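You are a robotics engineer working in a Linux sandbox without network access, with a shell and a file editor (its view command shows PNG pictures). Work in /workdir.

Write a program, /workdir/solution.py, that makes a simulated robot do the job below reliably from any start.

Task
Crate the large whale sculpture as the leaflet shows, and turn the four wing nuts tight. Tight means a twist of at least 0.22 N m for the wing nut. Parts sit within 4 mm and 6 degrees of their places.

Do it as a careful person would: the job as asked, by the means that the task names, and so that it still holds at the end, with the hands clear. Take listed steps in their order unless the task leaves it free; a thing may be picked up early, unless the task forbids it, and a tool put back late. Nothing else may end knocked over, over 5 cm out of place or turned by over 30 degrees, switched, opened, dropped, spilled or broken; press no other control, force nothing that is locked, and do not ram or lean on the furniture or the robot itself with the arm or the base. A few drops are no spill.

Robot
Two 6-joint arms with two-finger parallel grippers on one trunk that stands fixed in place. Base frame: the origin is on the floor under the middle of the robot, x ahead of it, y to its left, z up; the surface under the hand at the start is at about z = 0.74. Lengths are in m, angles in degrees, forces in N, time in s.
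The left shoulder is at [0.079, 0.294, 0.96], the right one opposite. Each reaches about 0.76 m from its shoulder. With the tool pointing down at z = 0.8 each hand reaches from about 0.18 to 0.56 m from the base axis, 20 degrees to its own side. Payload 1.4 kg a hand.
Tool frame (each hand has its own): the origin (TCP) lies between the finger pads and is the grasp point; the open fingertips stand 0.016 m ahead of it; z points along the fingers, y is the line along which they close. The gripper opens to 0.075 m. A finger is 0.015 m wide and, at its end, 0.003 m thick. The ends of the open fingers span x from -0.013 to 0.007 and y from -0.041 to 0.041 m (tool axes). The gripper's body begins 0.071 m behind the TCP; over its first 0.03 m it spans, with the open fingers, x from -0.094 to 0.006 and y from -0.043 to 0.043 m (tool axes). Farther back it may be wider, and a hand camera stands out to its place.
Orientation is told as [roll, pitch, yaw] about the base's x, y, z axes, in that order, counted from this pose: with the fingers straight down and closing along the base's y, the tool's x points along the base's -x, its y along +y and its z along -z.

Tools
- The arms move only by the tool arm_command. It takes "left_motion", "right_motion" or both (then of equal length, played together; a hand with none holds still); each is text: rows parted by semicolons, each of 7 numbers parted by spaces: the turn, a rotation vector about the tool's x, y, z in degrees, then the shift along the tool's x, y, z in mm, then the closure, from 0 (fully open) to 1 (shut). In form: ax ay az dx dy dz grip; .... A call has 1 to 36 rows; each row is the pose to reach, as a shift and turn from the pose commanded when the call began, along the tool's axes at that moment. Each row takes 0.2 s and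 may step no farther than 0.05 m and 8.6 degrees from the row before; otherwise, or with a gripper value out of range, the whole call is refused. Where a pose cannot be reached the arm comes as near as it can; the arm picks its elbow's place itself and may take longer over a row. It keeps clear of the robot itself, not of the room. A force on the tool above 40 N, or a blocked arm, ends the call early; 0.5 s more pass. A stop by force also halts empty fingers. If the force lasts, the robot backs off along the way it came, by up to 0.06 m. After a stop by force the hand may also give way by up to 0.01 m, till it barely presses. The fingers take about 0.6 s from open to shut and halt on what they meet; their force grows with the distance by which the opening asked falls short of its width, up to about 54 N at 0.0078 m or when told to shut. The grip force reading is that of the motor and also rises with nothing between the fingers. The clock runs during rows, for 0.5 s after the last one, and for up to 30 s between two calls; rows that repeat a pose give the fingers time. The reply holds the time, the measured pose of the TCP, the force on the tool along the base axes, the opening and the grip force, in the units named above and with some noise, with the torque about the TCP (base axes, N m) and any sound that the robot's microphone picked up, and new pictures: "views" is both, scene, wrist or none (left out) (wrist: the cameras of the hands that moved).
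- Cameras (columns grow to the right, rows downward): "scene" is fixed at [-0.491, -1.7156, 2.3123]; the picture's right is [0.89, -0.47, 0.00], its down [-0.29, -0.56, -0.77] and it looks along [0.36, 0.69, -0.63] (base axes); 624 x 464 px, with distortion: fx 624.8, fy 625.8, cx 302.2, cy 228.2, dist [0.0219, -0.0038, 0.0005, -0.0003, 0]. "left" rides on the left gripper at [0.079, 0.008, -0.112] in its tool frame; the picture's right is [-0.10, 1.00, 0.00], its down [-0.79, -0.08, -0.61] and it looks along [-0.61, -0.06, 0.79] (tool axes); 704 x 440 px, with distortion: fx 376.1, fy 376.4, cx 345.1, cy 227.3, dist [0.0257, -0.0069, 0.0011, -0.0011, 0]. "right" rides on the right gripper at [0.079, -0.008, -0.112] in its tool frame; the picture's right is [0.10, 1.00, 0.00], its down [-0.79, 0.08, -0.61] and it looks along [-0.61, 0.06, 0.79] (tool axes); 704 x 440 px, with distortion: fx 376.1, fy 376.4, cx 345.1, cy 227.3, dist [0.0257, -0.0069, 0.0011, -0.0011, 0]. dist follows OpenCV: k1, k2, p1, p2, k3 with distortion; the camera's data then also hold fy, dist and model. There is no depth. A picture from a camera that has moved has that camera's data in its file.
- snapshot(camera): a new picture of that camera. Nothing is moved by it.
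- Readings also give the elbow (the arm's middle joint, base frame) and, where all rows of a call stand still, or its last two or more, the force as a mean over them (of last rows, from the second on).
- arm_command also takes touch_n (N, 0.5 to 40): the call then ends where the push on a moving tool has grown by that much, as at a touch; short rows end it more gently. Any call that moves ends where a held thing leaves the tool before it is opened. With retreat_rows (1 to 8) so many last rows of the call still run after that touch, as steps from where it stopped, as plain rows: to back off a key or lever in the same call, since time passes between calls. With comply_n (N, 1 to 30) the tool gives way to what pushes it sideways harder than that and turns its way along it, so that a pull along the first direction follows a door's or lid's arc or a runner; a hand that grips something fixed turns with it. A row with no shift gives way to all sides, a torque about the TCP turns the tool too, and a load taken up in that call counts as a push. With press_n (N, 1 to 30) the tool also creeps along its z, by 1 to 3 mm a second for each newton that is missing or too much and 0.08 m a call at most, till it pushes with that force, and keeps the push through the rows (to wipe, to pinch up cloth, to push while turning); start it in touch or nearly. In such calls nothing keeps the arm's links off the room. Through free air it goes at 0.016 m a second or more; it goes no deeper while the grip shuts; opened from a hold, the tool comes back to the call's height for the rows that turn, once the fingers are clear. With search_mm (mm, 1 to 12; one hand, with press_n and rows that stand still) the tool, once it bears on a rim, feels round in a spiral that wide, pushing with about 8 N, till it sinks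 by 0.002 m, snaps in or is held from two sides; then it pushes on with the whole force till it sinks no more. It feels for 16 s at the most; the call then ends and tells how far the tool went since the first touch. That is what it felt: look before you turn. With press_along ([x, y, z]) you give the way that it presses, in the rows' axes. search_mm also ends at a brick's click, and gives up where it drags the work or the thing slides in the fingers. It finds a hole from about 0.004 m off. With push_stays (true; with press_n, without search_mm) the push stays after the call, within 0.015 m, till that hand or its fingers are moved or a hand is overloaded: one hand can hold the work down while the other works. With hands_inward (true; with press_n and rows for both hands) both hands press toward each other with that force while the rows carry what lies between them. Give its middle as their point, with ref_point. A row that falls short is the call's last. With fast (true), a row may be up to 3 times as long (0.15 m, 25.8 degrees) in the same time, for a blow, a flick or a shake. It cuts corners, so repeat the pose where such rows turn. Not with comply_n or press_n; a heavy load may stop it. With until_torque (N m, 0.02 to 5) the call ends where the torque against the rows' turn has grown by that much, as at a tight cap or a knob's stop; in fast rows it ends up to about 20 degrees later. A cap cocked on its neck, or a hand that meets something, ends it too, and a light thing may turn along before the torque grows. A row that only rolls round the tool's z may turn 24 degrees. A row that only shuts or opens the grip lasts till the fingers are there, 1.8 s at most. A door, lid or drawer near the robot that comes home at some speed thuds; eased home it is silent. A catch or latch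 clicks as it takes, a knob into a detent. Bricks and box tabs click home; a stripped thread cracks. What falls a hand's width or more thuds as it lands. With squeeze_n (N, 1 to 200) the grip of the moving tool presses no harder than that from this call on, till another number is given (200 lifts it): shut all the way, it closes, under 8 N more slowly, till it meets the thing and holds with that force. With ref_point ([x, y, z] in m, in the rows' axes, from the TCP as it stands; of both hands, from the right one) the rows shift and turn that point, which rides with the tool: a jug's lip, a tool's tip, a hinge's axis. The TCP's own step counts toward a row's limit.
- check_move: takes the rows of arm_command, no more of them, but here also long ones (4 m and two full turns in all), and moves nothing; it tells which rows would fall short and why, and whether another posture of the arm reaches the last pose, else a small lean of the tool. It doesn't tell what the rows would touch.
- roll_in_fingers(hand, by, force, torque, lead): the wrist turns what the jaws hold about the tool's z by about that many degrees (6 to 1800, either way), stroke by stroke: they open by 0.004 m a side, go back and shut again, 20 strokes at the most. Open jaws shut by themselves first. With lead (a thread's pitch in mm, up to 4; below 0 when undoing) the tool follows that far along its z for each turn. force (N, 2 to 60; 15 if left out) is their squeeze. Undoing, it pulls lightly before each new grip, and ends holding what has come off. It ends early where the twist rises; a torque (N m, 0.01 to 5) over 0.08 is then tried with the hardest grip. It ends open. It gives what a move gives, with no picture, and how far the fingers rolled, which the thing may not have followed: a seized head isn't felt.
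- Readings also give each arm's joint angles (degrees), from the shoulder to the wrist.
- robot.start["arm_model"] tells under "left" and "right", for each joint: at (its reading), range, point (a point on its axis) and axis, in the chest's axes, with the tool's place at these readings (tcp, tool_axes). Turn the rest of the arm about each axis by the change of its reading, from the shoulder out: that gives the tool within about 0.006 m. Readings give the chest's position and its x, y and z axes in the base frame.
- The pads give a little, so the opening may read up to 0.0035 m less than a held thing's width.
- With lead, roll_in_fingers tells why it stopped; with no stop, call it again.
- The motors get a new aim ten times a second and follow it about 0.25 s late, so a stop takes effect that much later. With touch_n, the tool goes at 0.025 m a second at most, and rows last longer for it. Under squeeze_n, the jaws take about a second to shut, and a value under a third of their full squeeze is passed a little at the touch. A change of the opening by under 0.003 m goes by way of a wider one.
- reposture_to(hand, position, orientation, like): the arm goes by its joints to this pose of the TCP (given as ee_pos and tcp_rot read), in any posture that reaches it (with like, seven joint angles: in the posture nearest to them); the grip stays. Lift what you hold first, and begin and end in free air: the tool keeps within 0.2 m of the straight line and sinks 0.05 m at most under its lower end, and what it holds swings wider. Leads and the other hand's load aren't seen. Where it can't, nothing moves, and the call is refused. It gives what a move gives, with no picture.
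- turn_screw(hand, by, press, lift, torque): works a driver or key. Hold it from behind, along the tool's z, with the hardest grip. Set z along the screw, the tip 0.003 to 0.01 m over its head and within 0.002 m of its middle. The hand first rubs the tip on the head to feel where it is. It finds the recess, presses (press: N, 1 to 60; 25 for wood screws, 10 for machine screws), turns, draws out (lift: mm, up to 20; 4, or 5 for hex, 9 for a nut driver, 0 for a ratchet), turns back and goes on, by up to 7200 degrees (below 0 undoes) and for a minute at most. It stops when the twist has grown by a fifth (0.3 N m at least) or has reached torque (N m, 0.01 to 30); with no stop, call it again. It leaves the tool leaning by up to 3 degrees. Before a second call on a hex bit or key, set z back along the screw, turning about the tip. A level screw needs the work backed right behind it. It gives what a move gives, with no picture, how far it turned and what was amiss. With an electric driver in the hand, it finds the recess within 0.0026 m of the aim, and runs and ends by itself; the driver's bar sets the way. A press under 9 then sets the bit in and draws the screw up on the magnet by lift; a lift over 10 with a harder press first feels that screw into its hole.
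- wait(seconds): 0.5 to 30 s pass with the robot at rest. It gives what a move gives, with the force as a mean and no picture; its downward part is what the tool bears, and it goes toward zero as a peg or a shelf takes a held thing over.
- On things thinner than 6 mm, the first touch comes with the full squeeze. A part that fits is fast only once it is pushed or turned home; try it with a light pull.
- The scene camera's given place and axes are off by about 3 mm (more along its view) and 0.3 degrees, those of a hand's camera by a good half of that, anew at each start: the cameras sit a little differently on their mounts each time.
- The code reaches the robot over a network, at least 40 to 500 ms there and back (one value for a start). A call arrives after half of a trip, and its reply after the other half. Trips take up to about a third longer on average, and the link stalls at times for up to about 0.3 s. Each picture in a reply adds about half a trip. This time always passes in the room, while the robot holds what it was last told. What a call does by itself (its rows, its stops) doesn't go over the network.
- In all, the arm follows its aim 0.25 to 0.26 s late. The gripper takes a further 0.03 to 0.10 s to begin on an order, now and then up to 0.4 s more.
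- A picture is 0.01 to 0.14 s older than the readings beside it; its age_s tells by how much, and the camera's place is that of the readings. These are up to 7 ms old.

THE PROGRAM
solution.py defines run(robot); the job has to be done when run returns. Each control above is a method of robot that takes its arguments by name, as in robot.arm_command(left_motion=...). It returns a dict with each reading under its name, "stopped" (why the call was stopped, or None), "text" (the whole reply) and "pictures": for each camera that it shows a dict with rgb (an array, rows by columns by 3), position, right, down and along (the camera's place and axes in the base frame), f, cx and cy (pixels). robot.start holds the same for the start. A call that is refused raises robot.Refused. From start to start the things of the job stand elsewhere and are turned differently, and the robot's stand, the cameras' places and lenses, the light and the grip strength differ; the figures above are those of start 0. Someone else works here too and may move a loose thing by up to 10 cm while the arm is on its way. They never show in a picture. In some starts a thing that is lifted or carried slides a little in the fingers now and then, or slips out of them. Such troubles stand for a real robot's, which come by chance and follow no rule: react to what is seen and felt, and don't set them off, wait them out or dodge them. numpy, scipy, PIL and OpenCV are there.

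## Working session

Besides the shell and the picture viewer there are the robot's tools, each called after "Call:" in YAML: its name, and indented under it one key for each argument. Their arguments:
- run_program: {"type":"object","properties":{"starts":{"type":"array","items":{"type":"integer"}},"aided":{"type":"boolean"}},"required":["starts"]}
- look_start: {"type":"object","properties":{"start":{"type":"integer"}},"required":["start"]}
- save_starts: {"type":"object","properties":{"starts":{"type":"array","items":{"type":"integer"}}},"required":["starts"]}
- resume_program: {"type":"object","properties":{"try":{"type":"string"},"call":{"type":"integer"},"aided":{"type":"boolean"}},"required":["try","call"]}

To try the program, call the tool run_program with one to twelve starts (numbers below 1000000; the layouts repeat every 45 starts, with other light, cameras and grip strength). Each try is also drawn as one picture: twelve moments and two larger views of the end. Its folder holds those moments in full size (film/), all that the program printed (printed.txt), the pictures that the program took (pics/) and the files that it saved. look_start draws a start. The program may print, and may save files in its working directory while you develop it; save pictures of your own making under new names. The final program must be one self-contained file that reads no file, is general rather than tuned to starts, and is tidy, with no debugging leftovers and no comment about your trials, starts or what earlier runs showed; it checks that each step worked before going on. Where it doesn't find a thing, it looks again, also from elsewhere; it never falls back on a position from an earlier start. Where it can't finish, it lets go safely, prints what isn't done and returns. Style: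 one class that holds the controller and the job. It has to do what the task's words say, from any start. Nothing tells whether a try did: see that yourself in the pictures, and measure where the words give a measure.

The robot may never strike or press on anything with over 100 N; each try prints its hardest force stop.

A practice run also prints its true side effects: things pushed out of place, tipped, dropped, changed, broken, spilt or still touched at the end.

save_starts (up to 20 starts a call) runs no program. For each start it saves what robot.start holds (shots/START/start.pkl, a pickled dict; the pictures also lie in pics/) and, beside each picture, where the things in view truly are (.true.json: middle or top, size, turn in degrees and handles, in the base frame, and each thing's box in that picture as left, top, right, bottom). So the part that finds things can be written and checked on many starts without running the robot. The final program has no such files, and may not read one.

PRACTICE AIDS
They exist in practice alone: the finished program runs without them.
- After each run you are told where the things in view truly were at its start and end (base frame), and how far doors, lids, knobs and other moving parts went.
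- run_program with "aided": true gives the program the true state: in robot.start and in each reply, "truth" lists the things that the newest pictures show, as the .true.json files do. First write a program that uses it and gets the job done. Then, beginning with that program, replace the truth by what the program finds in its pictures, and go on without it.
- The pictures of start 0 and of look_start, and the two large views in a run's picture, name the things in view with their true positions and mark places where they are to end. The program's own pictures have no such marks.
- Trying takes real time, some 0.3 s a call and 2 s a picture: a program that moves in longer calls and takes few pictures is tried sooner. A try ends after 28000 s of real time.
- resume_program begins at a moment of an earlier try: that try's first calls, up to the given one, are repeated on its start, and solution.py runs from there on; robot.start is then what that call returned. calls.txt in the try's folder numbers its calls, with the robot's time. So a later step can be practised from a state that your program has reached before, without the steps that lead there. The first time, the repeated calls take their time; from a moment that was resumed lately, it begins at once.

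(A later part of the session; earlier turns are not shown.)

```bash
cd /workdir && cat src/i_carry.py
```

```text
    # ------------------------------------------------------------ picking up

    def loosen(self, thing, cov):
        """Widens the filter's doubt about a thing that may have moved."""
        self.P[thing.at:thing.at + 6, thing.at:thing.at + 6] += cov

    @staticmethod
    def slipping(thing, shift_mm, turn_deg):
        """The covariance of a held thing's sliding between the pads."""
        A = adjoint(inv(thing.T) @ pose(apply(thing.T, thing.pinch)))
        return A @ spread(np.array([1, 0.1, 1]) * shift_mm, np.array([0.1, 1, 0.1]) * turn_deg) @ A.T

    def look(self, arm, thing):
        """Takes a picture and corrects the filter by the base and by what is seated near the thing."""
        view = self.picture(arm)
        self.track(view, self.base)
        marks = [t for t in self.things if t.seat and among(t.part, (self.kit.post, self.kit.lid)) and t is not thing]
        for mark in sorted(marks, key=lambda t: norm(t.T[:3, 3] - self.where(thing)[:3, 3]))[:2]:
            self.track(view, mark)
        return view

    def search(self, views, thing, cov, guesses=(), likely=None):
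        """Searches the views widely for a thing, round where it is thought to be and round other guesses; likely is a pose
        that stands unless another is clearly better. The filter follows the outcome; tells whether that is a sure find."""
        shape, others, fits = thing.part.shape, self.scenery(thing), []
        for view in views:
            view.T = self.tool(view.arm) @ view.arm.mount
        masks = [view.free & 1 - self.cover(view, thing) for view in views]

        def fit_near(T, cov, searches):
            starts = [climb(lambda tries, blur: self.support(views, shape, tries, blur, masks), T, cov * size, blurs)[0]
                      for size, blurs in searches]
            found = [fit_shape(views, shape, T, cov, others, (3, 2, 2), start) for start in [T, *starts]]
            for fit in found:
                step = offset(T, fit.T)
                fit.merit = fit.share * fit.seen / (fit.seen + 10) - 0.005 * step @ np.linalg.solve(cov, step)
            return found

        if likely is not None:
            snug = spread(thing.part.snug[:3], thing.part.snug[3:])
            favourite = max(fit_near(likely, snug, [(1, (2, 1))]), key=lambda fit: fit.merit)
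            favourite.merit += 0.1
            fits.append(favourite)
        cov = cov + spread(0.3, 0.1)
        for T in [self.where(thing), *guesses] if not fits or favourite.merit < 0.95 else ():
            fits += [fit for fit in fit_near(T, cov, ((0.2, (4, 2, 1)), (1, (8, 4, 2, 1)), (1, (4, 2, 1))))
                     if gaps_to(others, apply(fit.T, shape.edges[::2, :3]), 0.0, 1 * MM).min() > -2.2 * MM]
        best = max(fits, key=lambda fit: fit.merit, default=Record(share=0.0))
        self.note(views[0].arm, "search %s" % ["%.2f/%.0f" % (f.share, f.seen) for f in fits[:1] + [best] if f.share], np.zeros(0))
        favoured = likely is not None and best is favourite
        if best.share < (0.52 if favoured else 0.6) or best.seen < 10:
            return False
        self.reset(thing, inv(self.tool(thing.arm)) @ best.T if thing.arm else best.T, snug if favoured else cov, thing.arm)
        return favoured or self.agree([self.track(view, thing, start=self.where(thing)) for view in views])

    @staticmethod
    def agree(fits):
        """Whether some view has found the thing and none that shows it well has failed to."""
        return any(fit.found for fit in fits) and all(fit.share > 0.68 or fit.seen < 25 for fit in fits)

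    def check_bench(self, view, but):
        """Marks the loose things that ought to be in the view and are not."""
        for thing in self.things:
            if len(thing.part.grasps) and thing is not but and not thing.seat and not thing.arm:
                if norm(thing.T[:3, 3] - view.T[:3, 3]) < 0.35:
                    fit = self.track(view, thing)
                    thing.lost = not fit.found if fit.found or fit.seen > 40 and fit.share < 0.4 else thing.lost

    def pick(self, move):
        """Comes to the thing in two looks, grips it and lifts it."""
        arm, thing, part = move.arm, move.thing, move.thing.part
        first = thing.T
        self.make_room(arm, self.readings_for(arm, np.array([shifted(first @ move.reach, EZ * up) for up in (0, move.lift)])))
        near = first @ move.reach @ pose(EZ * -STANDOFF)
        far = self.readings_for(arm, shifted(near @ pose(np.outer((-0.05, -0.025, 0), EZ)), EZ * 0.04))
        for q in far[np.isfinite(strain(far)) & (self.clearance(arm, far, OPEN, self.obstacles()) > 15 * MM)][:1]:
            self.travel(arm, q, OPEN)
            view = self.look(arm, thing)
            self.loosen(thing, self.resting(thing.T, 1, 1))
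            fit = self.track(view, thing)
            self.check_bench(view, thing)
            thing.lost = not fit.found and fit.seen > 10
            if any(t.lost and norm(t.T[:3, 3] - first[:3, 3]) < 0.2 for t in self.things):
                raise RuntimeError("something near the " + part.name + " has moved")
        self.travel(arm, self.readings_for(arm, thing.T @ move.reach @ pose(EZ * -STANDOFF)), move.opening)
        view = self.look(arm, thing)
        self.loosen(thing, self.resting(thing.T, 0.3, 0.3))
        thing.lost = not self.track(view, thing).found
        if thing.lost:
            raise RuntimeError("the " + part.name + " is not where it was")
        goal = thing.T @ move.reach
        self.settle(arm, goal @ pose(EZ * -STANDOFF), 2.5 * MM, tries=1)
        if self.slide(arm, goal, 10 * MM) or self.settle(arm, goal, 0.8 * MM, tries=2) > 5 * MM:
            self.slide(arm, goal @ pose(EZ * -STANDOFF))
            thing.lost = True
            raise RuntimeError("the hand met something on its way to the " + part.name)
        seen = inv(self.tool(arm)) @ thing.T
        self.set_opening(arm, 0.0)
        self.claim(arm, thing, move.grasp)
        self.check_width(arm)
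        self.slide(arm, shifted(self.tool(arm), EZ * move.lift), 12 * MM)
        if arm.width > thing.width + 2 * MM:
            self.reset(thing, seen, spread(1.5, 5), arm)
            raise RuntimeError("the " + part.name + " sits askew in the fingers")
        self.check_hold(arm, 1.0, 2.0)

    def claim(self, arm, thing, k):
        """The shut fingers are taken to have squared the thing between them."""
        part, seen = thing.part, inv(self.tool(arm)) @ self.where(thing)
        planned, thing.pinch, thing.width = inv(part.grasps[k]), part.pinches[k], part.widths[k]
        shift = (apply(seen, thing.pinch) - apply(planned, thing.pinch)) * (1, 0, 1)
        thing.seat, arm.held = None, thing
        self.reset(thing, shifted(planned, shift), spread(0.4, 0.6), arm)
        self.loosen(thing, self.slipping(thing, 0.6, 1.0))

    def hand_over(self, giver, meeting, k):
        """Holds the thing out at the meeting pose, where the other hand takes it by its grasp k."""
        taker, thing = self.other(giver), giver.held
        grasp, width = thing.part.grasps[k], thing.part.widths[k]
        self.park(taker)
        self.travel(giver, self.readings_for(giver, self.tool_for(giver, meeting)))
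        self.check_hold(giver, 1.5, 3.0)
        self.travel(taker, self.readings_for(taker, self.where(thing) @ grasp @ pose(EZ * -1.5 * STANDOFF)), width + 1.3 * PLAY)
        for back in (0.7 * STANDOFF, 0):
            self.check_hold(giver, 0.3, 0.5, [giver, taker])
            self.slide(taker, self.where(thing) @ grasp @ pose(EZ * -back), 8 * MM)
        self.settle(taker, self.where(thing) @ grasp, 1 * MM, tries=2)
        self.set_opening(taker, 0.0)
        if not 0.75 * width - 2 * MM < taker.width < width + 2 * MM:
            self.set_opening(taker, width + 2 * PLAY)
            self.back_off(taker)
            raise RuntimeError("the " + taker.name + " hand did not get hold of the " + thing.part.name)
        giver.held = None
        self.claim(taker, thing, k)
        self.set_opening(giver, giver.width + 1.2 * PLAY)
        self.back_off(giver, 1.5 * STANDOFF)
        self.check_hold(taker, 1.5, 3.0, [giver, taker])

    def check_width(self, arm):
        if arm.width < arm.held.width * 0.75 - 2 * MM:
            thing = self.drop_claim(arm)
            thing.lost = True
            raise RuntimeError("the " + thing.part.name + " is not in the fingers")

    def check_hold(self, arm, shift_mm, turn_deg, cameras=None):
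        """Makes sure that the arm still holds its thing, and sees how it now sits in the fingers."""
        thing, views = arm.held, [self.look(camera, arm.held) for camera in cameras or [arm]]
        self.check_width(arm)
        self.loosen(thing, self.slipping(thing, shift_mm, turn_deg))
        return self.agree([self.track(view, thing) for view in views]) or self.search(views, thing, self.slipping(thing, 4, 8))

    def drop_claim(self, arm):
        """The thing that the arm held is taken to stay where it is now."""
        thing, T = arm.held, self.where(arm.held)
        arm.held = None
        self.reset(thing, T, spread(1.0, 1.0))
        return thing

    # ------------------------------------------------------------ putting down

    @staticmethod
    def tool_for(arm, T):
        """The tool's pose that puts the held thing at T."""
        return T @ inv(arm.held.T)

    def post_helper(self, arm, T, tools):
        """Brings the other hand's camera to where it sees the held thing at T from the side, clear of these tool poses.
        Gives the arms whose cameras then show the thing."""
        helper, part, beside = self.other(arm), arm.held.part, self.readings_for(arm, tools)
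        points = apply(T, part.shape.middle + (part.shape.half + 2 * MM) * CUBE)
        points[:, 2] = np.clip(points[:, 2], points[:, 2].min() + 6 * MM, points[:, 2].min() + 30 * MM)
        own = unit(points.mean(0) - apply(tools[-1], arm.mount[:3, 3]))

        def slant(sights):
            end_on = (sights @ T[:3, 0]) ** 2 * self.is_slat(part)
            return 1.5 * (sights @ own) ** 2 + 3 * (sights[:, 2] + 0.55) ** 2 + 2.5 * end_on

        goal = None if part is self.kit.nut else self.vantage(helper, points, (0.2, 0.25, 0.31, 0.38, 0.46), slant, beside)
        if goal is not None:
            with suppress(RuntimeError):
                if norm(goal - helper.q) > 0:
                    self.travel(helper, goal, 0.0)
                return [helper, arm]
        self.make_room(arm, beside)
        return [arm]

    def is_slat(self, part):
        return among(part, (self.kit.long, self.kit.short))

    def true_seat(self, seat):
        """A slat's place is between the grooves of its two posts, as they stand."""
        if not self.is_slat(seat.part):
            return seat.T
        ends = []
        for sign in (-1, 1):
            end = apply(seat.T, EX * sign * seat.part.shape.half[0])
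            post = min(self.of_kind(self.kit.post), key=lambda t: norm(t.T[:2, 3] - end[:2]))
            grooves = apply(post.T, np.array([(x, y, z) for x, y in ((11, 0), (0, 11)) for z in (0, 95)]) * MM)
            ends.append(min(grooves, key=lambda p: norm(p - (*end[:2], POST_TOP * MM))))
        along = ends[1] - ends[0]
        return pose((*np.mean(ends, 0)[:2], seat.T[2, 3]), turn(EZ * np.arctan2(along[1], along[0])))

    def bear(self, arm, poses, points, forces):
        """Takes the held thing through poses, one a row, while it bears with forces on these points of each row."""
        tools = self.tool_for(arm, poses)
        torques = np.cross(points - tools[:, None, :3, 3], forces)
        if self.drive(arm, self.readings_for(arm, tools), push=np.c_[forces.sum(1), torques.sum(1)]):
            raise RuntimeError("the " + arm.name + " arm was stopped with the " + arm.held.part.name)

    def bear_down(self, arm, poses, forces):
        self.bear(arm, poses, apply(poses, arm.held.part.shape.middle)[:, None], np.outer(forces, -EZ)[:, None])

    def misses(self, thing, seat, way):
        """Where the two ends of a held thing's foot are, relative to their places in the mouth of its seat."""
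        ends = np.outer((-1, 1), EX) * (seat.part.shape.half[0] if seat.part is not self.kit.nut else 3 * MM)
        return apply(inv(self.in_mouth(self.true_seat(seat), seat, 0, 0)) @ self.where(thing) @ inv(way), ends) - ends

    def lift_out(self, arm, seat, way):
        self.slide(arm, shifted(self.tool(arm), EZ * max(8 * MM - self.misses(arm.held, seat, way)[:, 2].min(), 0)), 6 * MM)

    def dip_rows(self, seat, end, corner):
        """The poses in which a part goes into its seat by this lower corner first, and the points and forces with which it bears."""
        sx, sy = corner
        keys = np.cumsum(DIP[:, 0])
        rows = np.stack([np.interp(np.arange(keys[-1] + 1), keys, column) for column in DIP[:, 1:].T], 1)
        heights, gaps, short, share = np.maximum(rows[:, :2] * MM, -seat.rise), rows[:, 2:4] * MM, rows[:, 4] * MM, rows[:, 5]
        corners = seat.part.shape.half * [(sx, sy, 0), (-sx, sy, 0)]
        length = norm(corners[0] - corners[1])
        T = (about(2, sx * sy * np.diff(gaps)[:, 0] / length) @ about(1, sx * np.diff(heights)[:, 0] / length)
             @ about(0, -sy * ROLL * share + end.lean * (1 - share)))
        T = shifted(T, corners[0] + np.c_[-sx * short, -sy * gaps[:, 0], heights[:, 0]] - apply(T, corners[0]))
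        mouth = self.in_mouth(self.true_seat(seat), seat, 0, 0)
        forces = np.insert(rows[:, 6:], 3, 0, 1).reshape(-1, 2, 3) * (sx, sy, -1) @ mouth[:3, :3].T
        return mouth @ T @ end.way, apply(mouth @ T, corners), forces

    def dip_corners(self, arm, seat, end):
        """The corners by which the arm can bring its part into the seat, the handiest first."""
        corners, costs = [(sx, sy) for sx in (1, -1) for sy in (1, -1) if sy * end.lean <= 0], []
        for corner in corners:
            poses, points, _ = self.dip_rows(seat, end, corner)
            postures = self.readings_for(arm, self.tool_for(arm, poses[:-3:3]))
            gap = self.clearance(arm, postures, arm.width, self.obstacles(), beside=PARKED).min()
            lever = norm(points[0, 0] - apply(poses[0], arm.held.pinch))
            costs.append(strain(postures, -90).max() + max(6 - gap / MM, 0) / 3 + 5 * lever)
        return [corners[k] for k in np.argsort(costs) if costs[k] < min(costs) + 1.5]

    def dip(self, arm, seat, end, cameras, corners):
        """Feeds a flat part into its seat. The joints stick and slip by more than its play, so it is tipped, set in by one
        corner and pushed against the seat's walls, and only then righted."""
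        thing, depth = arm.held, min(0.66 * seat.rise, 6 * MM)
        for attempt in range(8):
            poses, points, forces = self.dip_rows(seat, end, corners[attempt % len(corners)])
            if attempt:
                self.lift_out(arm, seat, end.way)
                self.slide(arm, self.tool_for(arm, shifted(poses[0], EZ * 4 * MM)), 8 * MM)
                self.check_hold(arm, 0.5, 1.0, cameras)
            levers = norm((points - apply(poses, thing.pinch)[:, None]) * (1, 1, 0))
            forces[..., 2] *= np.minimum(1, 0.09 / levers)
            self.bear(arm, poses, points, forces)
            self.note(arm, "felt", self.misses(thing, seat, end.way))
            self.check_hold(arm, 0.5, 1.0, cameras)
            miss = self.misses(thing, seat, end.way)
            self.note(arm, "dip %s" % (corners[attempt % len(corners)],), miss)
            if (miss[:, 2] < -depth).all() and (np.abs(miss[:, :2]) < 3.5 * MM).all():
                return
        raise RuntimeError("the " + thing.part.name + " does not go into its place")

    def peck(self, arm, seat, way, cameras):
        """Sets a part lightly on its rods, again and again and round about the aim, till it goes on."""
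        thing, lead, mouth = arm.held, np.zeros(3), self.in_mouth(seat.T, seat, 0, 0)
        shares = np.array([0, 0, 0.2, 0.4, 0.6, 0.75, 0.9, 1, 1])
        for attempt in range(25):
            miss = self.misses(thing, seat, way)
            self.note(arm, "peck", miss)
            if (miss[:, 2] < -1.8 * MM).all() and (np.abs(miss[:, :2]) < 3.5 * MM).all():
                return
            if not attempt or np.abs(miss[:, :2]).max() > 8 * MM:
                if attempt:
                    self.lift_out(arm, seat, way)
                self.slide(arm, self.tool_for(arm, shifted(mouth @ way, EZ * 5 * MM)), 6 * MM)
                self.check_hold(arm, 0.15, 0.15, cameras)
                miss, lead = self.misses(thing, seat, way), np.zeros(3)
            aside = turn(EZ * 2.4 * attempt) @ EX * 0.3 * MM * np.sqrt(max(attempt - 2, 0) % 14)
            poses = mouth @ pose(aside + lead + np.outer(4 - 7 * shares, EZ) * MM) @ way
            poses[0] = shifted(self.where(thing), EZ * max(3 * MM - miss[:, 2].min(), 0))
            self.bear_down(arm, poses, np.clip(2.5 * shares - 1.5, 0, 1) * 3)
            if self.misses(thing, seat, way)[:, 2].mean() < -1.5 * MM or attempt % 3 == 2:
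                self.check_hold(arm, 0.5, 1.0, cameras)
            lead = np.clip(lead - 0.35 * (self.misses(thing, seat, way).mean(0) - aside) * (1, 1, 0), -3 * MM, 3 * MM)
        raise RuntimeError("the " + thing.part.name + " does not go into its place")

    def note(self, *arguments):
        pass

    def let_go(self, arm, play=0.7 * PLAY):
        """Opens the fingers a little and draws them back."""
        self.set_opening(arm, arm.held.width + play)
        self.drop_claim(arm)
        self.back_off(arm)

    def back_off(self, arm, far=STANDOFF):
        path = self.line(arm, self.tool(arm) @ pose(EZ * -far))
        self.follow(arm, path, 10 * MM)
        self.arrive(arm, path[-1])

    def put_in(self, arm, seat, end):
        """Carries the held thing to its seat and lets it go there."""
        thing, way, middle = arm.held, end.way, seat.part.shape.middle
        corners = self.dip_corners(arm, seat, end) if self.is_slat(seat.part) or seat.part is self.kit.cradle else None
        above = shifted(self.dip_rows(seat, end, corners[0])[0][0], EZ * 6 * MM) if corners else shifted(seat.T @ way, EZ * (seat.rise + 12 * MM))
        hover, low = self.tool_for(arm, above), self.tool_for(arm, self.in_mouth(seat.T, seat, end.drop - seat.rise, end.lean) @ way)
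        self.travel(arm, self.readings_for(arm, hover))
        cameras = self.post_helper(arm, shifted(seat.T @ way, EZ * seat.rise), np.array([low, low @ pose(EZ * -STANDOFF), hover]))
        self.check_hold(arm, 1.5, 3.0, cameras)
        if seat.part is self.kit.whale:
            self.slide(arm, self.tool_for(arm, shifted(seat.T, EZ * 6 * MM)), 6 * MM)
            self.check_hold(arm, 0.3, 0.5, cameras)
        elif corners:
            self.dip(arm, seat, end, cameras, corners)
        else:
            self.peck(arm, seat, way, cameras)
        top = (apply(self.where(thing), middle) - apply(seat.T, middle))[2]
        heights = np.r_[np.linspace(top, end.drop, 2 + int(abs(top - end.drop) / (5 * MM)))[1:], [end.drop] * 4]
        poses = np.array([self.in_mouth(self.true_seat(seat), seat, height - seat.rise, end.lean) @ way for height in heights])
        self.bear_down(arm, poses, np.r_[np.zeros(len(heights) - 4), 1.5, 3, 3, 0] * (end.drop == 0))
        self.note(arm, "bottom", offset(poses[-1], self.where(thing)).reshape(2, 3) * [[1], [MM / DEG]])
        if seat.part is self.kit.nut:
            way = self.start_thread(arm, seat, way)
        self.let_go(arm)
        self.confirm(thing, seat, way, cameras)

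    def confirm(self, thing, seat, way, cameras):
        """Sees where a thing that was let go has come to rest, and counts its seat as filled if that is the place."""
        for other in self.of_kind(self.kit.post) if self.is_slat(thing.part) else ():
            self.loosen(other, spread(0.3, 0.5))
        for other in [None, *self.arms]:
            if other and not self.look_at(other, apply(seat.T, seat.part.shape.middle + seat.part.shape.half * CUBE), (0.25, 0.32, 0.4)):
                continue
            views = [self.look(camera, thing) for camera in ([other] if other else cameras)]
            place = self.true_seat(seat) @ way
            hung = [shifted(place, EZ * height) for height in np.arange(0, (thing.T - place)[2, 3] - 6 * MM, 15 * MM)]
            thing.lost = not self.search(views, thing, spread(2.0, 3.0), hung or [place], place)
            self.note(cameras[-1], "left", offset(place, thing.T).reshape(2, 3) * [[1], [MM / DEG]])
            if not thing.lost and self.sits(thing, seat):
                self.reset(thing, thing.T, spread(0.3, 0.3))
                thing.seat, seat.thing = seat, thing
                return

    def sits(self, thing, seat):
        """Whether the thing is at the seat's place, in any of its poses that look alike."""
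        part, T = thing.part, thing.T
        if part is self.kit.nut:
            return norm(T[:2, 3] - seat.T[:2, 3]) < 2.5 * MM and T[2, 3] < seat.T[2, 3] + 2.5 * MM and T[2, 2] > 0.97
        turned = min(norm(offset(seat.T @ twin, T)[3:]) for twin in part.twins)
        return norm(apply(T, part.shape.middle) - apply(seat.T, part.shape.middle)) < 3.2 * MM and turned < seat.slant

    def put_down(self, arm, spot):
        """Stands the held thing on the bench."""
        thing = arm.held
        self.travel(arm, self.readings_for(arm, self.tool_for(arm, shifted(spot, EZ * 18 * MM))))
        self.check_hold(arm, 1.5, 3.0)
        self.bear_down(arm, shifted(spot, np.outer((14, 9, 5, 2, 0, 0, 0, 0, 0), EZ) * MM), (0, 0, 0, 0, 0.5, 1.5, 2, 2, 0.5))
        self.note(arm, "down", offset(spot, self.where(thing)).reshape(2, 3) * [[1], [MM / DEG]])
        self.let_go(arm, 2 * PLAY)
        self.reset(thing, pose((*thing.T[:2, 3], spot[2, 3]), spot[:3, :3]), self.resting(spot, 2, 2))
        thing.lost = not self.track(self.look(arm, thing), thing).found

    def carry(self, move):
        """Makes a move; if it fails, its grasp and those like it are less welcome from then on."""
        arm, grasps = move.arm, move.thing.part.grasps
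        try:
            self.pick(move)
            if move.meeting is not None:
                self.hand_over(arm, move.meeting, move.second)
                arm = self.other(arm)
            if move.seat:
                self.put_in(arm, move.seat, move.end)
            else:
                self.put_down(arm, move.spot)
        except RuntimeError:
            apart = norm(offset(grasps[move.grasp], grasps) / np.repeat([0.03, 25 * DEG], 3))
            move.thing.grudges.reshape(2, -1)[int(move.arm is self.right)] += 2.5 * np.exp(-apart ** 2)
            raise
```

```bash
cd /workdir && cat src/j_nuts.py src/k_run.py
```

```text
    # ------------------------------------------------------------ the wing nuts

    def start_thread(self, arm, seat, way):
        """Gives the held nut a first turn on its rod, as far as the hand can go; gives its new pose relative to the seat."""
        ways = about(2, np.arange(0, 91, 6) * -DEG) @ way
        postures = self.readings_for(arm, self.tool_for(arm, seat.T @ ways))
        usable = np.isfinite(strain(postures)) & (self.clearance(arm, postures, 0.05, self.obstacles()) > 1.5 * MM)
        count = max(np.cumprod(usable).sum(), 1)
        self.bear_down(arm, seat.T @ ways[np.r_[:count, count - 1]], np.r_[np.full(count, 3.0), 0])
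        return ways[count - 1]

    def plan_stroke(self, nut):
        """The arm that can turn the nut farthest in one grip, and its tool's poses over the nut's foot, clockwise."""
        yaws, best = about(2, np.arange(240, -241, -5) * DEG), (-np.inf, None, None)
        for arm in self.arms:
            for tilt in range(-10, 61, 5):
                R = tool_turn(0, tilt)
                lowest = apply(pose(R=R), np.array([(6.5, 0, 16), (-5, 0, 16)]) * MM)[:, 2].min()
                tools = yaws @ pose(-(R @ (-1.5, 0, 10)) * (MM, MM, 0) + EZ * (3 * MM - lowest), R)
                postures = np.array([self.readings_for(arm, shifted(tools, (*nut.seat.T[:2, 3], z * MM))) for z in NUT_TRAVEL])
                costs = strain(postures, 3).max(0)
                usable = np.isfinite(costs)
                if usable.any():
                    usable[usable] = self.clearance(arm, postures[1, usable], AROUND_NUT, self.obstacles(nut), beside=PARKED) > 2 * MM
                for first in np.flatnonzero(usable):
                    last = first + np.cumprod(usable[first:first + 34]).sum()
                    worth = 5 * (last - first) - 0.1 * abs(tilt) - 8 * costs[first:last].max()
                    best = max(best, (worth, arm, tools[first:last]), key=lambda option: option[0])
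        if best[1] is None or len(best[2]) < 12:
            raise RuntimeError("no hand can turn one of the nuts")
        return best[1:]

    def see_nut(self, arm, nut):
        """Finds the turn and the height of a nut on its rod; tells whether it is there."""
        view = self.look(arm, nut)
        view.T = self.tool(arm) @ arm.mount
        heights = np.arange(NUT_TRAVEL[1] - 1, NUT_TRAVEL[0] + 3)
        tries = np.array([flat(*nut.seat.T[:2, 3] / MM, z, yaw) for z in heights for yaw in range(0, 180, 5)])
        scores = self.support([view], nut.part.shape, tries, 2)
        self.reset(nut, tries[scores.argmax()], spread(np.array([0.4, 0.4, 1.5]), np.array([1.0, 1.0, 6])))
        return self.track(view, nut).found

    def twist(self, arm, nut):
        """The torque with which the hand turns the nut clockwise, as the motors tell it."""
        return arm.torque[2] + np.cross(self.tool(arm)[:3, 3] - nut.seat.T[:3, 3], arm.force)[2]

    def screw_down(self, seat):
        """Turns a nut down its rod, stroke by stroke, and tight."""
        nut = seat.thing
        arm, tools = self.plan_stroke(nut)
        height, idle, snug, end = float(np.clip(nut.T[2, 3] / MM, *NUT_TRAVEL[::-1])), [0.07], False, len(tools) - 1

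        def stroke():
            return shifted(tools, (*seat.T[:2, 3], height * MM))

        def place():
            return int(norm(offset(self.tool(arm), stroke())[:, 3:]).argmin())

        def sweep(last, pace, **options):
            places = np.linspace(place(), last, 2 + abs(last - place()) * 5 // pace)
            postures = self.readings_for(arm, stroke())
            rows = np.stack([np.interp(places, np.arange(end + 1), joint) for joint in postures.T], 1)
            return self.drive(arm, rows, wait=True, **options)

        self.make_room(arm, self.readings_for(arm, stroke()))
        nears = self.readings_for(arm, stroke() @ pose(EZ * -STANDOFF))
        start = (strain(nears, -30) + np.linspace(0, 1, len(nears))).argmin()
        self.travel(arm, nears[start], AROUND_NUT)
        self.see_nut(arm, nut)
        self.slide(arm, stroke()[start], 10 * MM)
        try:
            for count in range(3200 // (5 * end) + 4):
                if sweep(0, 18, grip=1 - AROUND_NUT / OPEN, fast=True):
                    raise RuntimeError("the hand was stopped beside a nut")
                if count % 4 == 3 and self.see_nut(arm, nut):
                    height = max((height + nut.T[2, 3] / MM) / 2, NUT_TRAVEL[1])
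                stopped = sweep(0 if snug else end, 8, grip=1.0, push=np.r_[-2 * EZ * (height > 104), 0, 0, 0], until_torque=0.25)
                self.note(arm, "stroke %.1f %.2f %s" % (height, self.twist(arm, nut), bool(stopped)), offset(stroke()[place()], self.tool(arm)).reshape(2, 3) * [[1], [MM / DEG]])
                if arm.width < 8 * MM:
                    break
                if snug or stopped or self.twist(arm, nut) > np.median(idle) + 0.17:
                    snug = height < NUT_TRAVEL[1] + 2
                    if self.tighten(arm, nut, stroke()[place() + 1:], TIGHT + max(np.median(idle), 0.05)):
                        seat.done = True
                        break
                else:
                    idle.append(self.twist(arm, nut))
                height = max(height - PITCH * end * 5 / 360, NUT_TRAVEL[1])
        finally:
            self.set_opening(arm, AROUND_NUT)
            self.back_off(arm)
        seen = self.see_nut(arm, nut)
        self.note(arm, "tight", nut.T[None, :3, 3])
        if not seen and not seat.done:
            seat.thing, nut.seat, nut.lost = None, None, True
            raise RuntimeError("a nut has come off its rod")
        seat.done = seat.done and not (seen and nut.T[2, 3] > (NUT_TRAVEL[1] + 2.5) * MM)
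        if not seat.done:
            raise RuntimeError("a nut is not yet down and tight")

    def tighten(self, arm, nut, tools, wanted):
        """Turns the gripped nut on through these tool poses till the twist stays above what is wanted."""
        for T in [None, *tools]:
            if T is not None:
                self.drive(arm, [self.readings_for(arm, T)], hold=1, push=0.0)
                self.note(arm, "twist %.2f of %.2f" % (self.twist(arm, nut), wanted), offset(T, self.tool(arm)).reshape(2, 3) * [[1], [MM / DEG]])
            if self.twist(arm, nut) > wanted and arm.width > 8 * MM:
                self.call("wait", seconds=0.5)
                if self.twist(arm, nut) > wanted - 0.05:
                    return True
        return False

    # ------------------------------------------------------------ the job

    def refind(self, thing):
        """Searches for a thing that is not where it was thought to be: near that place first, then everywhere."""
        points, part = grid(self.bench, 15 * MM, (TABLE + 2) * MM), thing.part
        was, views = thing.T[:3, 3].copy(), []
        self.reset(thing, pose(-EZ), spread(1, 1))
        wishes = np.exp(-(norm(points[:, :2] - was[:2]) / 0.11) ** 2)
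        for reach in (0.14, 0.2, 0.3, 1.0, 1.0):
            self.keep_high(part is not self.kit.nut)
            views += [self.scan(points, wishes) for _ in range(2 if reach < 1 else 3)]
            for _ in range(0 if reach < 0.2 else 2):
                self.inspect(views, [part], was, reach)
            self.keep_high(False)
            area = np.clip(was[:2] + [[-reach], [reach]], *self.bench + [[-0.015], [0.015]])
            places = [(area, TABLE * MM), (np.array([(-0.075, -0.13), (0.075, 0.13)]), 0.0)]
            found = [fit for rests in (part.rests[:1], part.rests[1:]) if rests
                     for area, level in places for fit in self.detect(views, part, rests, area, level=level)]
            if found:
                T = max(found, key=lambda fit: fit.merit).T
                self.reset(thing, T, self.resting(T, 3, 2))
                thing.lost = False
                return
            wishes = wishes + 0.3 * (norm(points[:, :2] - was[:2]) < 1.5 * reach)

    def free_hands(self):
        """Stands whatever a hand still holds on the bench."""
        for arm in self.arms:
            if arm.held:
                self.check_hold(arm, 1.5, 3.0)
                self.slide(arm, shifted(self.tool(arm), EZ * self.lift_of(arm.held)), 8 * MM)
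                self.put_down(arm, self.spot_for(arm))

    def advance(self, seats):
        """One move toward finishing these seats."""
        part = seats[0].part
        self.keep_high(False)
        self.free_hands()
        for thing in [t for t in self.things if t.lost and (t.T[2, 3] > -0.5 or t.part is part)]:
            self.refind(thing)
            if thing.lost and thing.part is part:
                raise LookupError("a " + part.name + " cannot be found")
        loose_nuts = [seat for seat in seats if seat.thing and seat.part is self.kit.nut]
        if loose_nuts:
            return self.screw_down(loose_nuts[0])
        later = [seat for name in ("lid", "wing nuts") for seat in self.steps[name] if not seat.done and seat.part is not part]
        move = None if seats[0].foreseen else self.plan_ahead(seats, later)
        for seat in seats if move is None else ():
            seat.foreseen = True
        move = move or self.plan([seat for seat in seats if seat.part is part])
        if not np.isfinite(move.cost):
            raise LookupError("no hand can bring a " + part.name + " to its place")
        self.carry(move)
        if move.seat and move.seat.thing:
            move.seat.done = part is not self.kit.nut

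    def do_step(self, name):
        seats, troubles = self.steps[name], 0
        for _ in range(4 * len(seats) + 8):
            left = [seat for seat in seats if not seat.done]
            if not left:
                return
            try:
                self.advance(left)
            except (RuntimeError, self.robot.Refused) as trouble:
                print(f"{name}: {trouble}")
                troubles += 1
                if troubles > 7:
                    break
        raise RuntimeError(f"the {name} could not be put right")

    def do_job(self):
        try:
            self.survey()
            for name in self.steps:
                self.do_step(name)
        except (RuntimeError, LookupError, self.robot.Refused) as trouble:
            print("Giving up:", trouble)
        self.stand_clear()
        left = [name for name, seats in self.steps.items() if not all(seat.done for seat in seats)]
        print("Not done: " + ", ".join(left) if left else "The whale is crated and the four wing nuts are tight.")

    def stand_clear(self):
        """Puts down what the hands hold and folds the arms away."""
        for action in (self.free_hands, lambda: self.park(self.left), lambda: self.park(self.right)):
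            try:
                action()
            except (RuntimeError, self.robot.Refused) as trouble:
                print("Standing clear:", trouble)


def run(robot):
    Crater(robot).do_job()
```

```bash
cd /workdir && sed -n 1,400p src/g_job.py
```

```text
# ---------------------------------------------------------------- the controller and the job

BENCH = np.array([[-260, -600], [268, 580]]) * MM       # where the loose parts may lie
OPEN = 0.075
STANDOFF = 0.035                                        # how far back along the fingers a grasp begins
PLAY = 0.011                                            # how much wider than a part the fingers come to it
PARKED = np.radians([-8, -22, 106, 78, 90, 0])
AROUND_NUT = 0.052                                      # the opening at which the fingers pass round a nut's wings
TIGHT = 0.4                                             # N m beyond a nut's running twist; the job asks for 0.22
ROLL = 12 * DEG                                         # how far a flat part leans as it is fed into its seat
# How it is fed in by its two low corners: the rows that each stage takes; the corners' heights, their gaps to the side wall
# and the first one's gap to the end wall (mm); the share of the roll; the first one's push on the end wall, on the side wall
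# and downward, and the second one's on the side wall and downward (N).
DIP = np.array([(0, 6.0, 14.0, 3, 3.0, 2.5, 1.0, 0.0, 0.0, 0.0, 0.0, 0.0),
                (2, 2.0, 10.0, 3, 3.0, 2.5, 1.0, 0.0, 0.0, 0.0, 0.0, 0.0),
                (2, -1.5, 7.0, 3, 3.0, 2.5, 1.0, 0.0, 0.0, 0.8, 0.0, 0.0),
                (1, -1.5, 7.0, 3, 3.0, 2.5, 1.0, 0.0, 0.0, 0.8, 0.0, 0.0),
                (2, -3.5, 5.5, 0, 2.5, 2.5, 1.0, 0.0, 1.8, 0.8, 0.0, 0.0),
                (1, -3.5, 5.5, 0, 2.5, 2.5, 1.0, 0.0, 1.8, 0.8, 0.0, 0.0),
                (2, -4.0, 5.0, 0, 2.5, 2.5, 1.0, 0.0, 0.6, 1.2, 0.0, 0.0),
                (2, -4.0, 5.0, 0, 2.5, 0.0, 1.0, 1.8, 0.4, 0.4, 0.0, 0.0),
                (1, -4.0, 5.0, 0, 2.5, 0.0, 1.0, 1.8, 0.4, 0.4, 0.0, 0.0),
                (3, -4.0, -1.5, 0, 2.5, 0.0, 1.0, 0.8, 0.4, 0.6, 0.0, 0.6),
                (2, -4.0, -3.5, 0, 0.0, 0.0, 1.0, 0.4, 0.4, 0.6, 1.5, 0.7),
                (1, -4.0, -3.5, 0, 0.0, 0.0, 1.0, 0.4, 0.4, 0.6, 1.5, 0.7),
                (3, -6.0, -6.0, 0, 0.0, 0.0, 0.5, 0.0, 0.4, 1.0, 0.4, 1.0),
                (3, -12.0, -12.0, 0, 0.0, 0.0, 0.0, 0.0, 0.0, 0.7, 0.0, 0.7),
                (1, -12.0, -12.0, 0, 0.0, 0.0, 0.0, 0.0, 0.0, 0.7, 0.0, 0.7)])


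class Crater:
    def __init__(self, robot):
        self.robot, self.kit, self.room, self.stand = robot, make_kit(), room_shape(), stand_shape()
        self.steps = make_steps(self.kit)
        self.arms = [Record(name=name, side=side, at=k * ARM_STATES, balls=hand_balls(side), q=None, play=np.zeros(6),
                            sag=np.zeros(6), grip=0.0, held=None, mat=None, lookouts=lookouts(side))
                     for k, (name, side) in enumerate((("left", -1), ("right", 1)))]
        self.left, self.right = self.arms
        self.x = np.tile(np.concatenate([mean for mean, _ in ERRORS]), 2)
        self.P = np.diag(np.tile(np.concatenate([sd for _, sd in ERRORS]), 2) ** 2)
        for axis, (where, doubt) in enumerate(((0.46, 0.07), (-0.07, 0.08), (0.74 - TABLE * MM, 0.004))):
            both = [arm.at + ROOT.start + axis for arm in self.arms]
            self.x[both] = -where
            self.P[np.ix_(both, both)] += doubt ** 2
        self.things, self.ghosts, self.floor = [], [], TABLE * MM
        self.base = self.add_thing(self.kit.base, pose(), np.zeros((6, 6)))
        self.read(robot.start)
        for arm in self.arms:
            arm.aim = chain(arm.side, arm.q)[6]
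            self.find_mount(arm, robot.start["pictures"][arm.name])

    # ------------------------------------------------------------ readings and the filter

    def call(self, control, **arguments):
        reply = getattr(self.robot, control)(**arguments)
        self.read(reply)
        return reply

    def read(self, reply):
        """Takes in the readings; the joint angles are rounded, so the tool's pose is used to refine them."""
        for arm in self.arms:
            q = np.radians(np.delete(reply[arm.name + "_joint angles"], 2))
            R = Rotation.from_euler("xyz", reply[arm.name + "_tcp_rot"], degrees=True).as_matrix() * (-1, 1, -1)
            frames = chain(arm.side, q)
            weights = np.repeat([1 / (0.05 * MM), 1 / (0.03 * DEG)], 3)
            A = np.vstack([jacobian(arm.side, frames) * weights[:, None], np.eye(6) * weights[3]])
            miss = offset(frames[6], pose(reply[arm.name + "_ee_pos"], R)) * weights
            q = q + np.linalg.lstsq(A, np.r_[miss, np.zeros(6)], rcond=None)[0]
            if arm.q is not None:
                self.note_motion(arm, q - arm.q)
            arm.q, arm.width = q, reply[arm.name + "_gripper_width"]
            arm.force = np.array(reply.get(arm.name + "_mean force", reply[arm.name + "_wrist_force"]))
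            arm.torque = np.array(reply[arm.name + "_torque"])

    def note_motion(self, arm, step):
        """The joints' play is taken up against the motion, and what held only for the last posture fades."""
        step = np.where(np.abs(step) > 0.06 * DEG, step, 0)
        arm.play = np.clip(arm.play - step / (0.3 * DEG), -1, 1)
        keep, local = np.exp(-norm(step) / (40 * DEG)), np.arange(LOCAL.start, LOCAL.stop) + arm.at
        self.x[local] *= keep
        self.P[local] *= keep
        self.P[:, local] *= keep
        self.P[local, local] += (1 - keep ** 2) * ERRORS[1][1] ** 2

    def add_thing(self, part, T, cov):
        thing = Record(part=part, at=len(self.P), arm=None, seat=None, lost=False, grudges=np.zeros(2 * len(part.grasps)))
        self.P = np.pad(self.P, (0, 6))
        self.things.append(thing)
        self.reset(thing, T, cov)
        return thing

    def reset(self, thing, T, cov, arm=None):
        """Forgets what was known of the thing's pose; T is in the tool's frame if an arm holds it."""
        own = slice(thing.at, thing.at + 6)
        self.P[own], self.P[:, own] = 0, 0
        self.P[own, own] = cov
        thing.T, thing.arm = T, arm

    def joint_errors(self, arm, q):
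        """How far the joints are from their readings, and what each of the filter's terms adds to that."""
        torque = weight_torques(arm.side, chain(arm.side, q), arm.held.part.weight if arm.held else 0.0)
        terms = np.stack(np.broadcast_arrays(1.0, 1.0, arm.play, torque, np.tanh(torque / 0.05)), -2)
        return (terms * self.x[arm.at:arm.at + ROOT.start].reshape(5, 6)).sum(-2), terms

    def root(self, arm):
        errors = self.x[arm.at:][ROOT]
        return shifted(swung(pose(), errors[3:], shoulder(arm.side)), errors[:3])

    def frames(self, arm, q=None):
        """The true frames of the arm's joints and of its tool at the readings q."""
        q = arm.q if q is None else q
        root = self.root(arm)
        frames = [root @ F for F in chain(arm.side, q + self.joint_errors(arm, q)[0])]
        return frames[:6] + [nudge(frames[6], self.x[arm.at:][TOOL])]

    def tool(self, arm, q=None):
        return self.frames(arm, q)[6]

    def readings_for(self, arm, T):
        """The readings at which the tool is truly at T; not finite where it cannot get there."""
        q = joints_for(arm.side, inv(self.root(arm)) @ T @ inv(nudge(pose(), self.x[arm.at:][TOOL])))
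        return q - self.joint_errors(arm, q)[0]

    def tool_jacobian(self, arm):
        """How the filter's state nudges the tool, in its own axes."""
        frames, H = self.frames(arm), np.zeros((6, len(self.P)))
        own = H[:, arm.at:arm.at + ARM_STATES]
        own[:, :ROOT.start] = np.tile(jacobian(arm.side, frames), 5) * self.joint_errors(arm, arm.q)[1].ravel()
        own[:, ROOT] = adjoint(inv(frames[6]) @ pose(frames[0][:3, 3]))
        own[:, TOOL] = np.eye(6)
        return H

    def where(self, thing):
        return self.tool(thing.arm) @ thing.T if thing.arm else thing.T

    def sight_jacobian(self, arm, thing):
        """How the filter's state nudges the thing as the arm's camera sees it, in the thing's axes."""
        H = np.zeros((6, len(self.P)))
        H[:, thing.at:thing.at + 6] = np.eye(6)
        if thing.arm is not arm:
            H -= adjoint(inv(self.where(thing)) @ self.tool(arm)) @ self.tool_jacobian(arm)
            if thing.arm:
                H += adjoint(inv(thing.T)) @ self.tool_jacobian(thing.arm)
        return H

    def update(self, H, S, step, info):
        """The Kalman update for a sighting whose nudge had the covariance S and came out as step."""
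        gain = np.linalg.solve(S, H @ self.P).T
        change = gain @ step
        self.P = self.P - gain @ (S - np.linalg.inv(np.linalg.inv(S) + info)) @ gain.T
        self.P = (self.P + self.P.T) / 2
        self.x = self.x + change[:len(self.x)]
        for thing in self.things:
            thing.T = nudge(thing.T, change[thing.at:thing.at + 6])

    # ------------------------------------------------------------ seeing

    def find_mount(self, arm, picture):
        """Finds where the camera sits on the hand from the open fingers in its picture."""
        u, _, v = np.linalg.svd(np.c_[picture["right"], picture["down"], picture["along"]])
        view, shape, doubt = make_view(picture), fingertip_shape(), spread(2.2, 0.01)
        view.T = inv(arm.aim) @ pose(picture["position"], u @ v)
        start = climb(lambda tries, blur: self.support([view], shape, tries, blur), pose(), doubt, (6, 4, 2, 1))[0]
        fit = fit_shape([view], shape, pose(), doubt, (), (4, 3, 2), start)
        arm.mount = view.T = inv(fit.T) @ view.T if fit.share > 0.7 else view.T
        arm.lens = Record(f=view.f, c=view.c, dist=view.dist, free=view.free & 1 - silhouette(view, finger_bodies(0), 12))

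    def picture(self, arm):
        """A new view from the arm's camera, with the robot's own parts masked."""
        for _ in range(4):
            before = np.array([a.q for a in self.arms])
            reply = self.call("arm_command", views="wrist", **{arm.name + "_motion": f"0 0 0 0 0 0 {arm.grip:.3f}"})
            if np.abs([a.q for a in self.arms] - before).max() < 0.2 * DEG:
                break
        view = make_view(reply["pictures"][arm.name])
        view.arm = arm
        view.T = self.tool(arm) @ arm.mount
        bodies = [apply(self.tool(arm), corners) for corners in finger_bodies(arm.width)]
        view.free &= 1 - silhouette(view, bodies, 5)
        other = self.other(arm)
        middles, radii = self.balls(other, other.q, other.width)
        view.free &= 1 - silhouette(view, middles[:, None] + radii[:, None, None] * CUBE * 0.85, 6)
        rows, columns = np.indices(view.free.shape)
        rays = np.dstack([(np.dstack([columns, rows]) - view.c) / view.f, np.ones(rows.shape)]) @ view.T[:3, :3].T
        view.free &= ~self.under_platform(arm, view.T[:3, 3], rays)
        return view

    def under_platform(self, arm, eyes, rays):
        """Which downward rays meet the robot's own platform, which stands out over the bench."""
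        x, _, z = apply(self.root(arm), PLATFORM_EDGE)
        return (rays[..., 2] < 0) & (eyes[..., 2] > z) & ((x - eyes[..., 0]) * rays[..., 2] < (z - eyes[..., 2]) * rays[..., 0])

    def other(self, arm):
        return self.right if arm is self.left else self.left

    def scenery(self, *but):
        return [(t.part.shape, self.where(t)) for t in self.things if not any(t is b for b in but)]

    def track(self, view, thing, least=0.6, start=None):
        """Fits a thing to the newest view; if enough of its edges are there, the filter learns from it."""
        arm, shape = view.arm, thing.part.shape
        view.T = self.tool(arm) @ arm.mount
        T, others, H = self.where(thing), self.scenery(thing), self.sight_jacobian(arm, thing)
        S = H @ self.P @ H.T + spread(0.08, 0.03)
        points, tangents = visible_edges(view, shape, T, others)
        if len(points) < 12:
            return Record(found=False, share=0.0, seen=0.0)
        J = pixel_jacobian(view, points, trace(view, points, tangents, T)[1], T)
        doubt = np.sqrt(((J @ S) * J).sum(1).mean())
        fits = [fit_shape([view], shape, T, S, others, (5, 3, 2, 2) if doubt > 1 else (3, 2, 2), start)]
        if start is None and fits[0].share < 0.92:
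            cov = 4 * S + spread(0.3, 0.03)
            sizes, ways = np.linalg.eigh(np.linalg.cholesky(cov).T @ J.T @ J @ np.linalg.cholesky(cov) / len(J))
            ways = (np.linalg.cholesky(cov) @ ways / np.sqrt(np.maximum(sizes, 1))).T[-3:]
            starts = [nudge(T, way * pixels_off) for way in ways for pixels_off in (3, -3)]
            mask = view.free & 1 - self.cover(view, thing)
            blurs = [blur for blur in (8, 4, 2) if blur < 3 * max(doubt, 0.7)] + [1]
            starts.append(climb(lambda tries, blur: self.support([view], shape, tries, blur, [mask]), T, cov, blurs)[0])
            fits += [fit_shape([view], shape, T, cov, others, (3, 2, 2), start) for start in starts]
        for fit in fits:
            fit.step = offset(T, fit.T)
            fit.surprise = fit.step @ np.linalg.solve(S, fit.step)
        fit = max(fits, key=lambda f: f.share - 0.001 * f.surprise)
        fit.found = fit.share > least + 0.002 * fit.surprise and fit.seen > 10
        if fit.found:
            if fit.surprise > 25:
                self.doubt(arm, thing, fit.surprise / 12)
                return self.track(view, thing, least, fit.T)
            info = fit.info * min(1.0, (100 / fit.seen) ** 0.5) * fit.share ** 6
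            self.update(H, S, fit.step, info @ np.linalg.inv(np.eye(6) + spread(0.05, 0.02) @ info))
        return fit

    def doubt(self, arm, thing, factor):
        """Widens the filter's doubt about an arm and a thing after a sighting that it did not expect."""
        scale = np.ones(len(self.P))
        scale[arm.at:arm.at + ARM_STATES] = scale[thing.at:thing.at + 6] = factor ** 0.5
        self.P = self.P * np.outer(scale, scale)

    def cover(self, view, thing):
        """The mask of the things that are nearer to the camera than this one, or stand on it."""
        eye = view.T[:3, 3]
        far = np.inf if thing is self.base else norm(apply(self.where(thing), thing.part.shape.middle) - eye)
        bodies = [apply(T, corners) for shape, T in self.scenery(thing, self.base) for corners in shape.corners]
        return silhouette(view, [body for body in bodies if norm(body.mean(0) - eye) < far])

    @staticmethod
    def support(views, shape, tries, blur, masks=None):
        """How well the views bear out the shape's edges at each of the poses in tries."""
        found = [edge_support(v, shape, tries, blur, masks and masks[k]) for k, v in enumerate(views)]
        strength, number = np.sum(found, 0)
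        return strength / (number + 0.25)

    def colours(self, view):
        """Masks of the bench's green mat and of the parts' colours, judged against the mat's own tint."""
        if not hasattr(view, "masks"):
            red, blue, light = tints(view)
            green = (red < -0.04) & (blue < 0.06) & (light > 3.6) & (view.free > 0)
            if green.sum() > 20000 or view.arm.mat is None:
                view.arm.mat = [np.median(image[green]) for image in (red, blue, light)]
            red, blue, light = red - view.arm.mat[0], blue - view.arm.mat[1], light - view.arm.mat[2]
            masks = dict(mat=(red < 0.09) & (blue < 0.1) & (light > -1.0) & (light < 0.5),
                         wood=(red > 0.14) & (blue < 0.1) & (red < 0.95), red=red > 0.62,
                         grey=(red > 0.08) & (red < 0.5) & (blue > -0.08 + 0.2 * red))
            view.masks = {name: mask.astype(np.uint8) & view.free for name, mask in masks.items()}
            view.masks["mat"] = cv2.erode(view.masks["mat"], np.ones((5, 5), np.uint8))
        return view.masks

    def detect(self, views, part, rests, area, count=1, but=(), level=TABLE * MM):
        """Searches the views for parts of one kind that rest in the area and are not yet known; the best come first."""
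        shape, others = part.shape, self.scenery(*but)
        pitch = float(np.clip(norm(shape.half) / 12, 3.5 * MM, 7 * MM))
        bodies = [apply(P, corners) for s, P in others for corners in s.corners if level < 0 or s is not self.kit.base.shape]
        blank = [view.free & 1 - silhouette(view, bodies, 1) for view in views]
        tries = []
        for rest in rests:
            reach = norm(apply(rest, np.vstack(shape.corners))[:, :2]).max()
            period = part.period if rest is part.rests[0] else 2 * np.pi
            yaws = np.arange(0, period, np.clip(1.5 * pitch / reach, 3 * DEG, 15 * DEG))
            tries.append(self.plausible(views, blank, part, grid(area, pitch, level), about(2, yaws) @ rest))
        tries = np.concatenate(tries)
        scores = np.zeros((len(views), len(tries)))
        for k, (view, mask) in enumerate(zip(views, blank)):
            own = self.colour_votes([view], [mask], part, apply(tries, shape.core[:10]))[0] > 0.45
            if own.any():
                strength, number = edge_support(view, shape, tries[own], 3, mask, 60)
                scores[k, own] = (strength - 0.3 * number) / (number + 0.3)
        total, found = (np.maximum(scores, 0) ** 2).sum(0), []
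        for _ in range(4 * count + 6 if len(tries) else 0):
            best = total.argmax()
            if total[best] < 0.01 or sum(fit.share > 0.85 for fit in found) >= count:
                break
            T, k = tries[best], scores[:, best].argmax()
            total[norm(offset(T, tries) / np.repeat([2.5 * pitch, 0.5], 3)) < 1] = 0
            fit = self.rate(views, blank, part, self.refine(views[k], part, T, pitch, others, blank[k]), others)
            rivals = [f for f in found if distance(shape, apply(inv(f.T) @ fit.T, shape.core)).min() < 1 * MM]
            if fit.share > 0.78 and fit.merit > max([8] + [f.merit for f in rivals]):
                found = [f for f in found if not any(f is rival for rival in rivals)] + [fit]
                if fit.share > 0.85:
                    total[distance(shape, apply(inv(fit.T) @ tries, shape.core[:8])).min(1) < 4 * MM] = 0
        return sorted(found, key=lambda f: -f.merit)[:count]

    def colour_votes(self, views, blank, part, points):
        """For sets of points within a part: the best share of its colour in any view, and the worst share of mat."""
        votes = []
        for view, mask in zip(views, blank):
            at = cells(view, project(view, points))
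            masks = self.colours(view)
            votes.append([(masks[part.colour][at] & mask[at]).mean(-1), masks["mat"][at].mean(-1)])
        return np.max(votes, 0)

    def plausible(self, views, blank, part, places, turns):
        """The poses, of all turns at all places, at which the pictures show the part's colour."""
        core = apply(turns, part.shape.core)
        central = core[0, np.argmin(norm(core[0, :, :2]))] * EZ
        ring = central + np.c_[circle(0.25 * part.shape.half[:2].min(), n=5), np.zeros(5)]
        coloured, mat = self.colour_votes(views, blank, part, places[:, None] + ring)
        places = places[(coloured > 0.1) & (mat < 0.7)]
        tries = []
        for T, points in zip(turns, core):
            left = places
            for count, least, most in ((5, 0.3, 0.5), (16, 0.5, 0.26)):
                coloured, mat = self.colour_votes(views, blank, part, left[:, None] + points[:count])
                left = left[(coloured > least) & (mat < most)]
            tries.append(shifted(T, left))
        return np.concatenate(tries)

    def refine(self, view, part, T, pitch, others, mask):
        """Fits a rough find to a view."""
        shape = part.shape
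        swing = min(pitch / norm(shape.half[:2]) / DEG, 12)
        cov = spread(np.array([pitch / MM, pitch / MM, 1.0]), np.array([0.3, 0.3, swing]), T[:3, :3].T)
        start = climb(lambda tries, blur: self.support([view], shape, tries, blur, [mask]), T, cov, (2, 1), 120)[0]
        return fit_shape([view], shape, T, 2 * cov, others, (3, 2, 2), start).T

    def rate(self, views, blank, part, T, others):
        """Weighs what all views say for the pose T and for those that look nearly like it, and gives the best."""
        shape, cov, fits = part.shape, spread(2.2, 0.7), []
        for view, mask in zip(views, blank):
            if len(visible_edges(view, shape, T, others)[0]) > 25:
                start = climb(lambda tries, blur: self.support([view], shape, tries, blur, [mask]), T, cov, (3, 1), 100)[0]
                near = max((fit_shape([view], shape, T, cov, others, (3, 2), s) for s in (start, T)), key=lambda f: f.share)
                fits.append([fit_shape([view], shape, near.T @ guise, cov, others, (2,)) for guise in part.guises])
        if not fits:
            return Record(T=T, merit=0.0, share=0.0, lead=0.0)
        seen, share = np.moveaxis([[(f.seen, f.share) for f in row] for row in fits], -1, 0)
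        merits = (seen * (share - 0.6)).sum(0)
        k = merits.argmax()
        weights = seen[:, k] * share[:, k] ** 6 + 1e-9
        T = T @ part.guises[k]
        T = nudge(T, weights @ offset(T, np.array([row[k].T for row in fits])) / weights.sum())
        return Record(T=T, merit=merits[k], share=seen[:, k] @ share[:, k] / (seen[:, k].sum() + 1),
                      lead=merits[k] - np.delete(merits, k).max(initial=0))

    @staticmethod
    def resting(T, shift_mm, turn_deg):
        """The covariance of a thing that rests on something level."""
        return spread(np.array([shift_mm, shift_mm, 0.4]), np.array([0.25, 0.25, turn_deg]), T[:3, :3].T)

    def find_base(self, view):
        """Searches one view for the base while the arm's errors are still unknown."""
        shape, H = self.kit.base.shape, self.sight_jacobian(view.arm, self.base)
        S = H @ self.P @ H.T + spread(1, 0.1)
        tries = nudge(pose(), np.random.default_rng(0).standard_normal((30000, 6)) @ np.linalg.cholesky(S).T * 1.1)
        coloured, mat = self.colour_votes([view], [view.free], self.kit.base, apply(tries, PLATE_POINTS))
        tries = tries[(coloured > 0.35) & (mat < 0.15)]
        if not len(tries):
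            return False
        scores = self.support([view], shape, tries, 8)
        near = np.linalg.inv(np.linalg.inv(S) + np.linalg.inv(spread(np.array([8, 8, 15]), np.array([3, 3, 3]))))
        fits = []
        for _ in range(10):
            T = tries[scores.argmax()]
            scores[norm(tries[:, :2, 3] - T[:2, 3]) < 12 * MM] = 0
            start = climb(lambda tries, blur: self.support([view], shape, tries, blur), T, near, (6, 4, 3, 2))[0]
            fits.append(fit_shape([view], shape, pose(), S, (), (6, 4, 3, 2, 2), start))
        best = max(fits, key=lambda f: f.share * f.seen / (f.seen + 100))
        return best.seen > 200 and self.track(view, self.base, 0.6, best.T).found

    # ------------------------------------------------------------ keeping clear

    def balls(self, arm, q, width, held=False):
        """Balls that cover the hand and forearm at the readings q, with points on what the hand holds."""
        frames = self.frames(arm, q)
        local, radii = spread_hand(arm.balls, width)
        if held and arm.held:
            shape = arm.held.part.shape
            skin = np.vstack([*shape.corners, shape.edges[::3, :3]])
            local, radii = np.vstack([local, apply(arm.held.T, skin)]), np.r_[radii, np.zeros(len(skin))]
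        middles, more = arm_balls(frames)
        return np.concatenate([apply(frames[6], local), middles], -2), np.r_[radii, more]

    def clearance(self, arm, q, width, scenery, held=False, beside=None):
        """The least gap, up to 40 mm, between the arm and anything else, for each posture in q.
        beside holds the postures of the other arm to reckon with, if not its present one."""
        middles, radii = self.balls(arm, q, width, held)
        gaps = gaps_to([(self.room, pose()), (self.stand, self.root(arm)), *scenery], middles, radii, 40 * MM)
        gaps = np.minimum(gaps, middles[..., 2] - self.floor - radii + 1 * MM).min(-1)
        # The robot keeps its own distance from its body, and goes by its readings in that.
```

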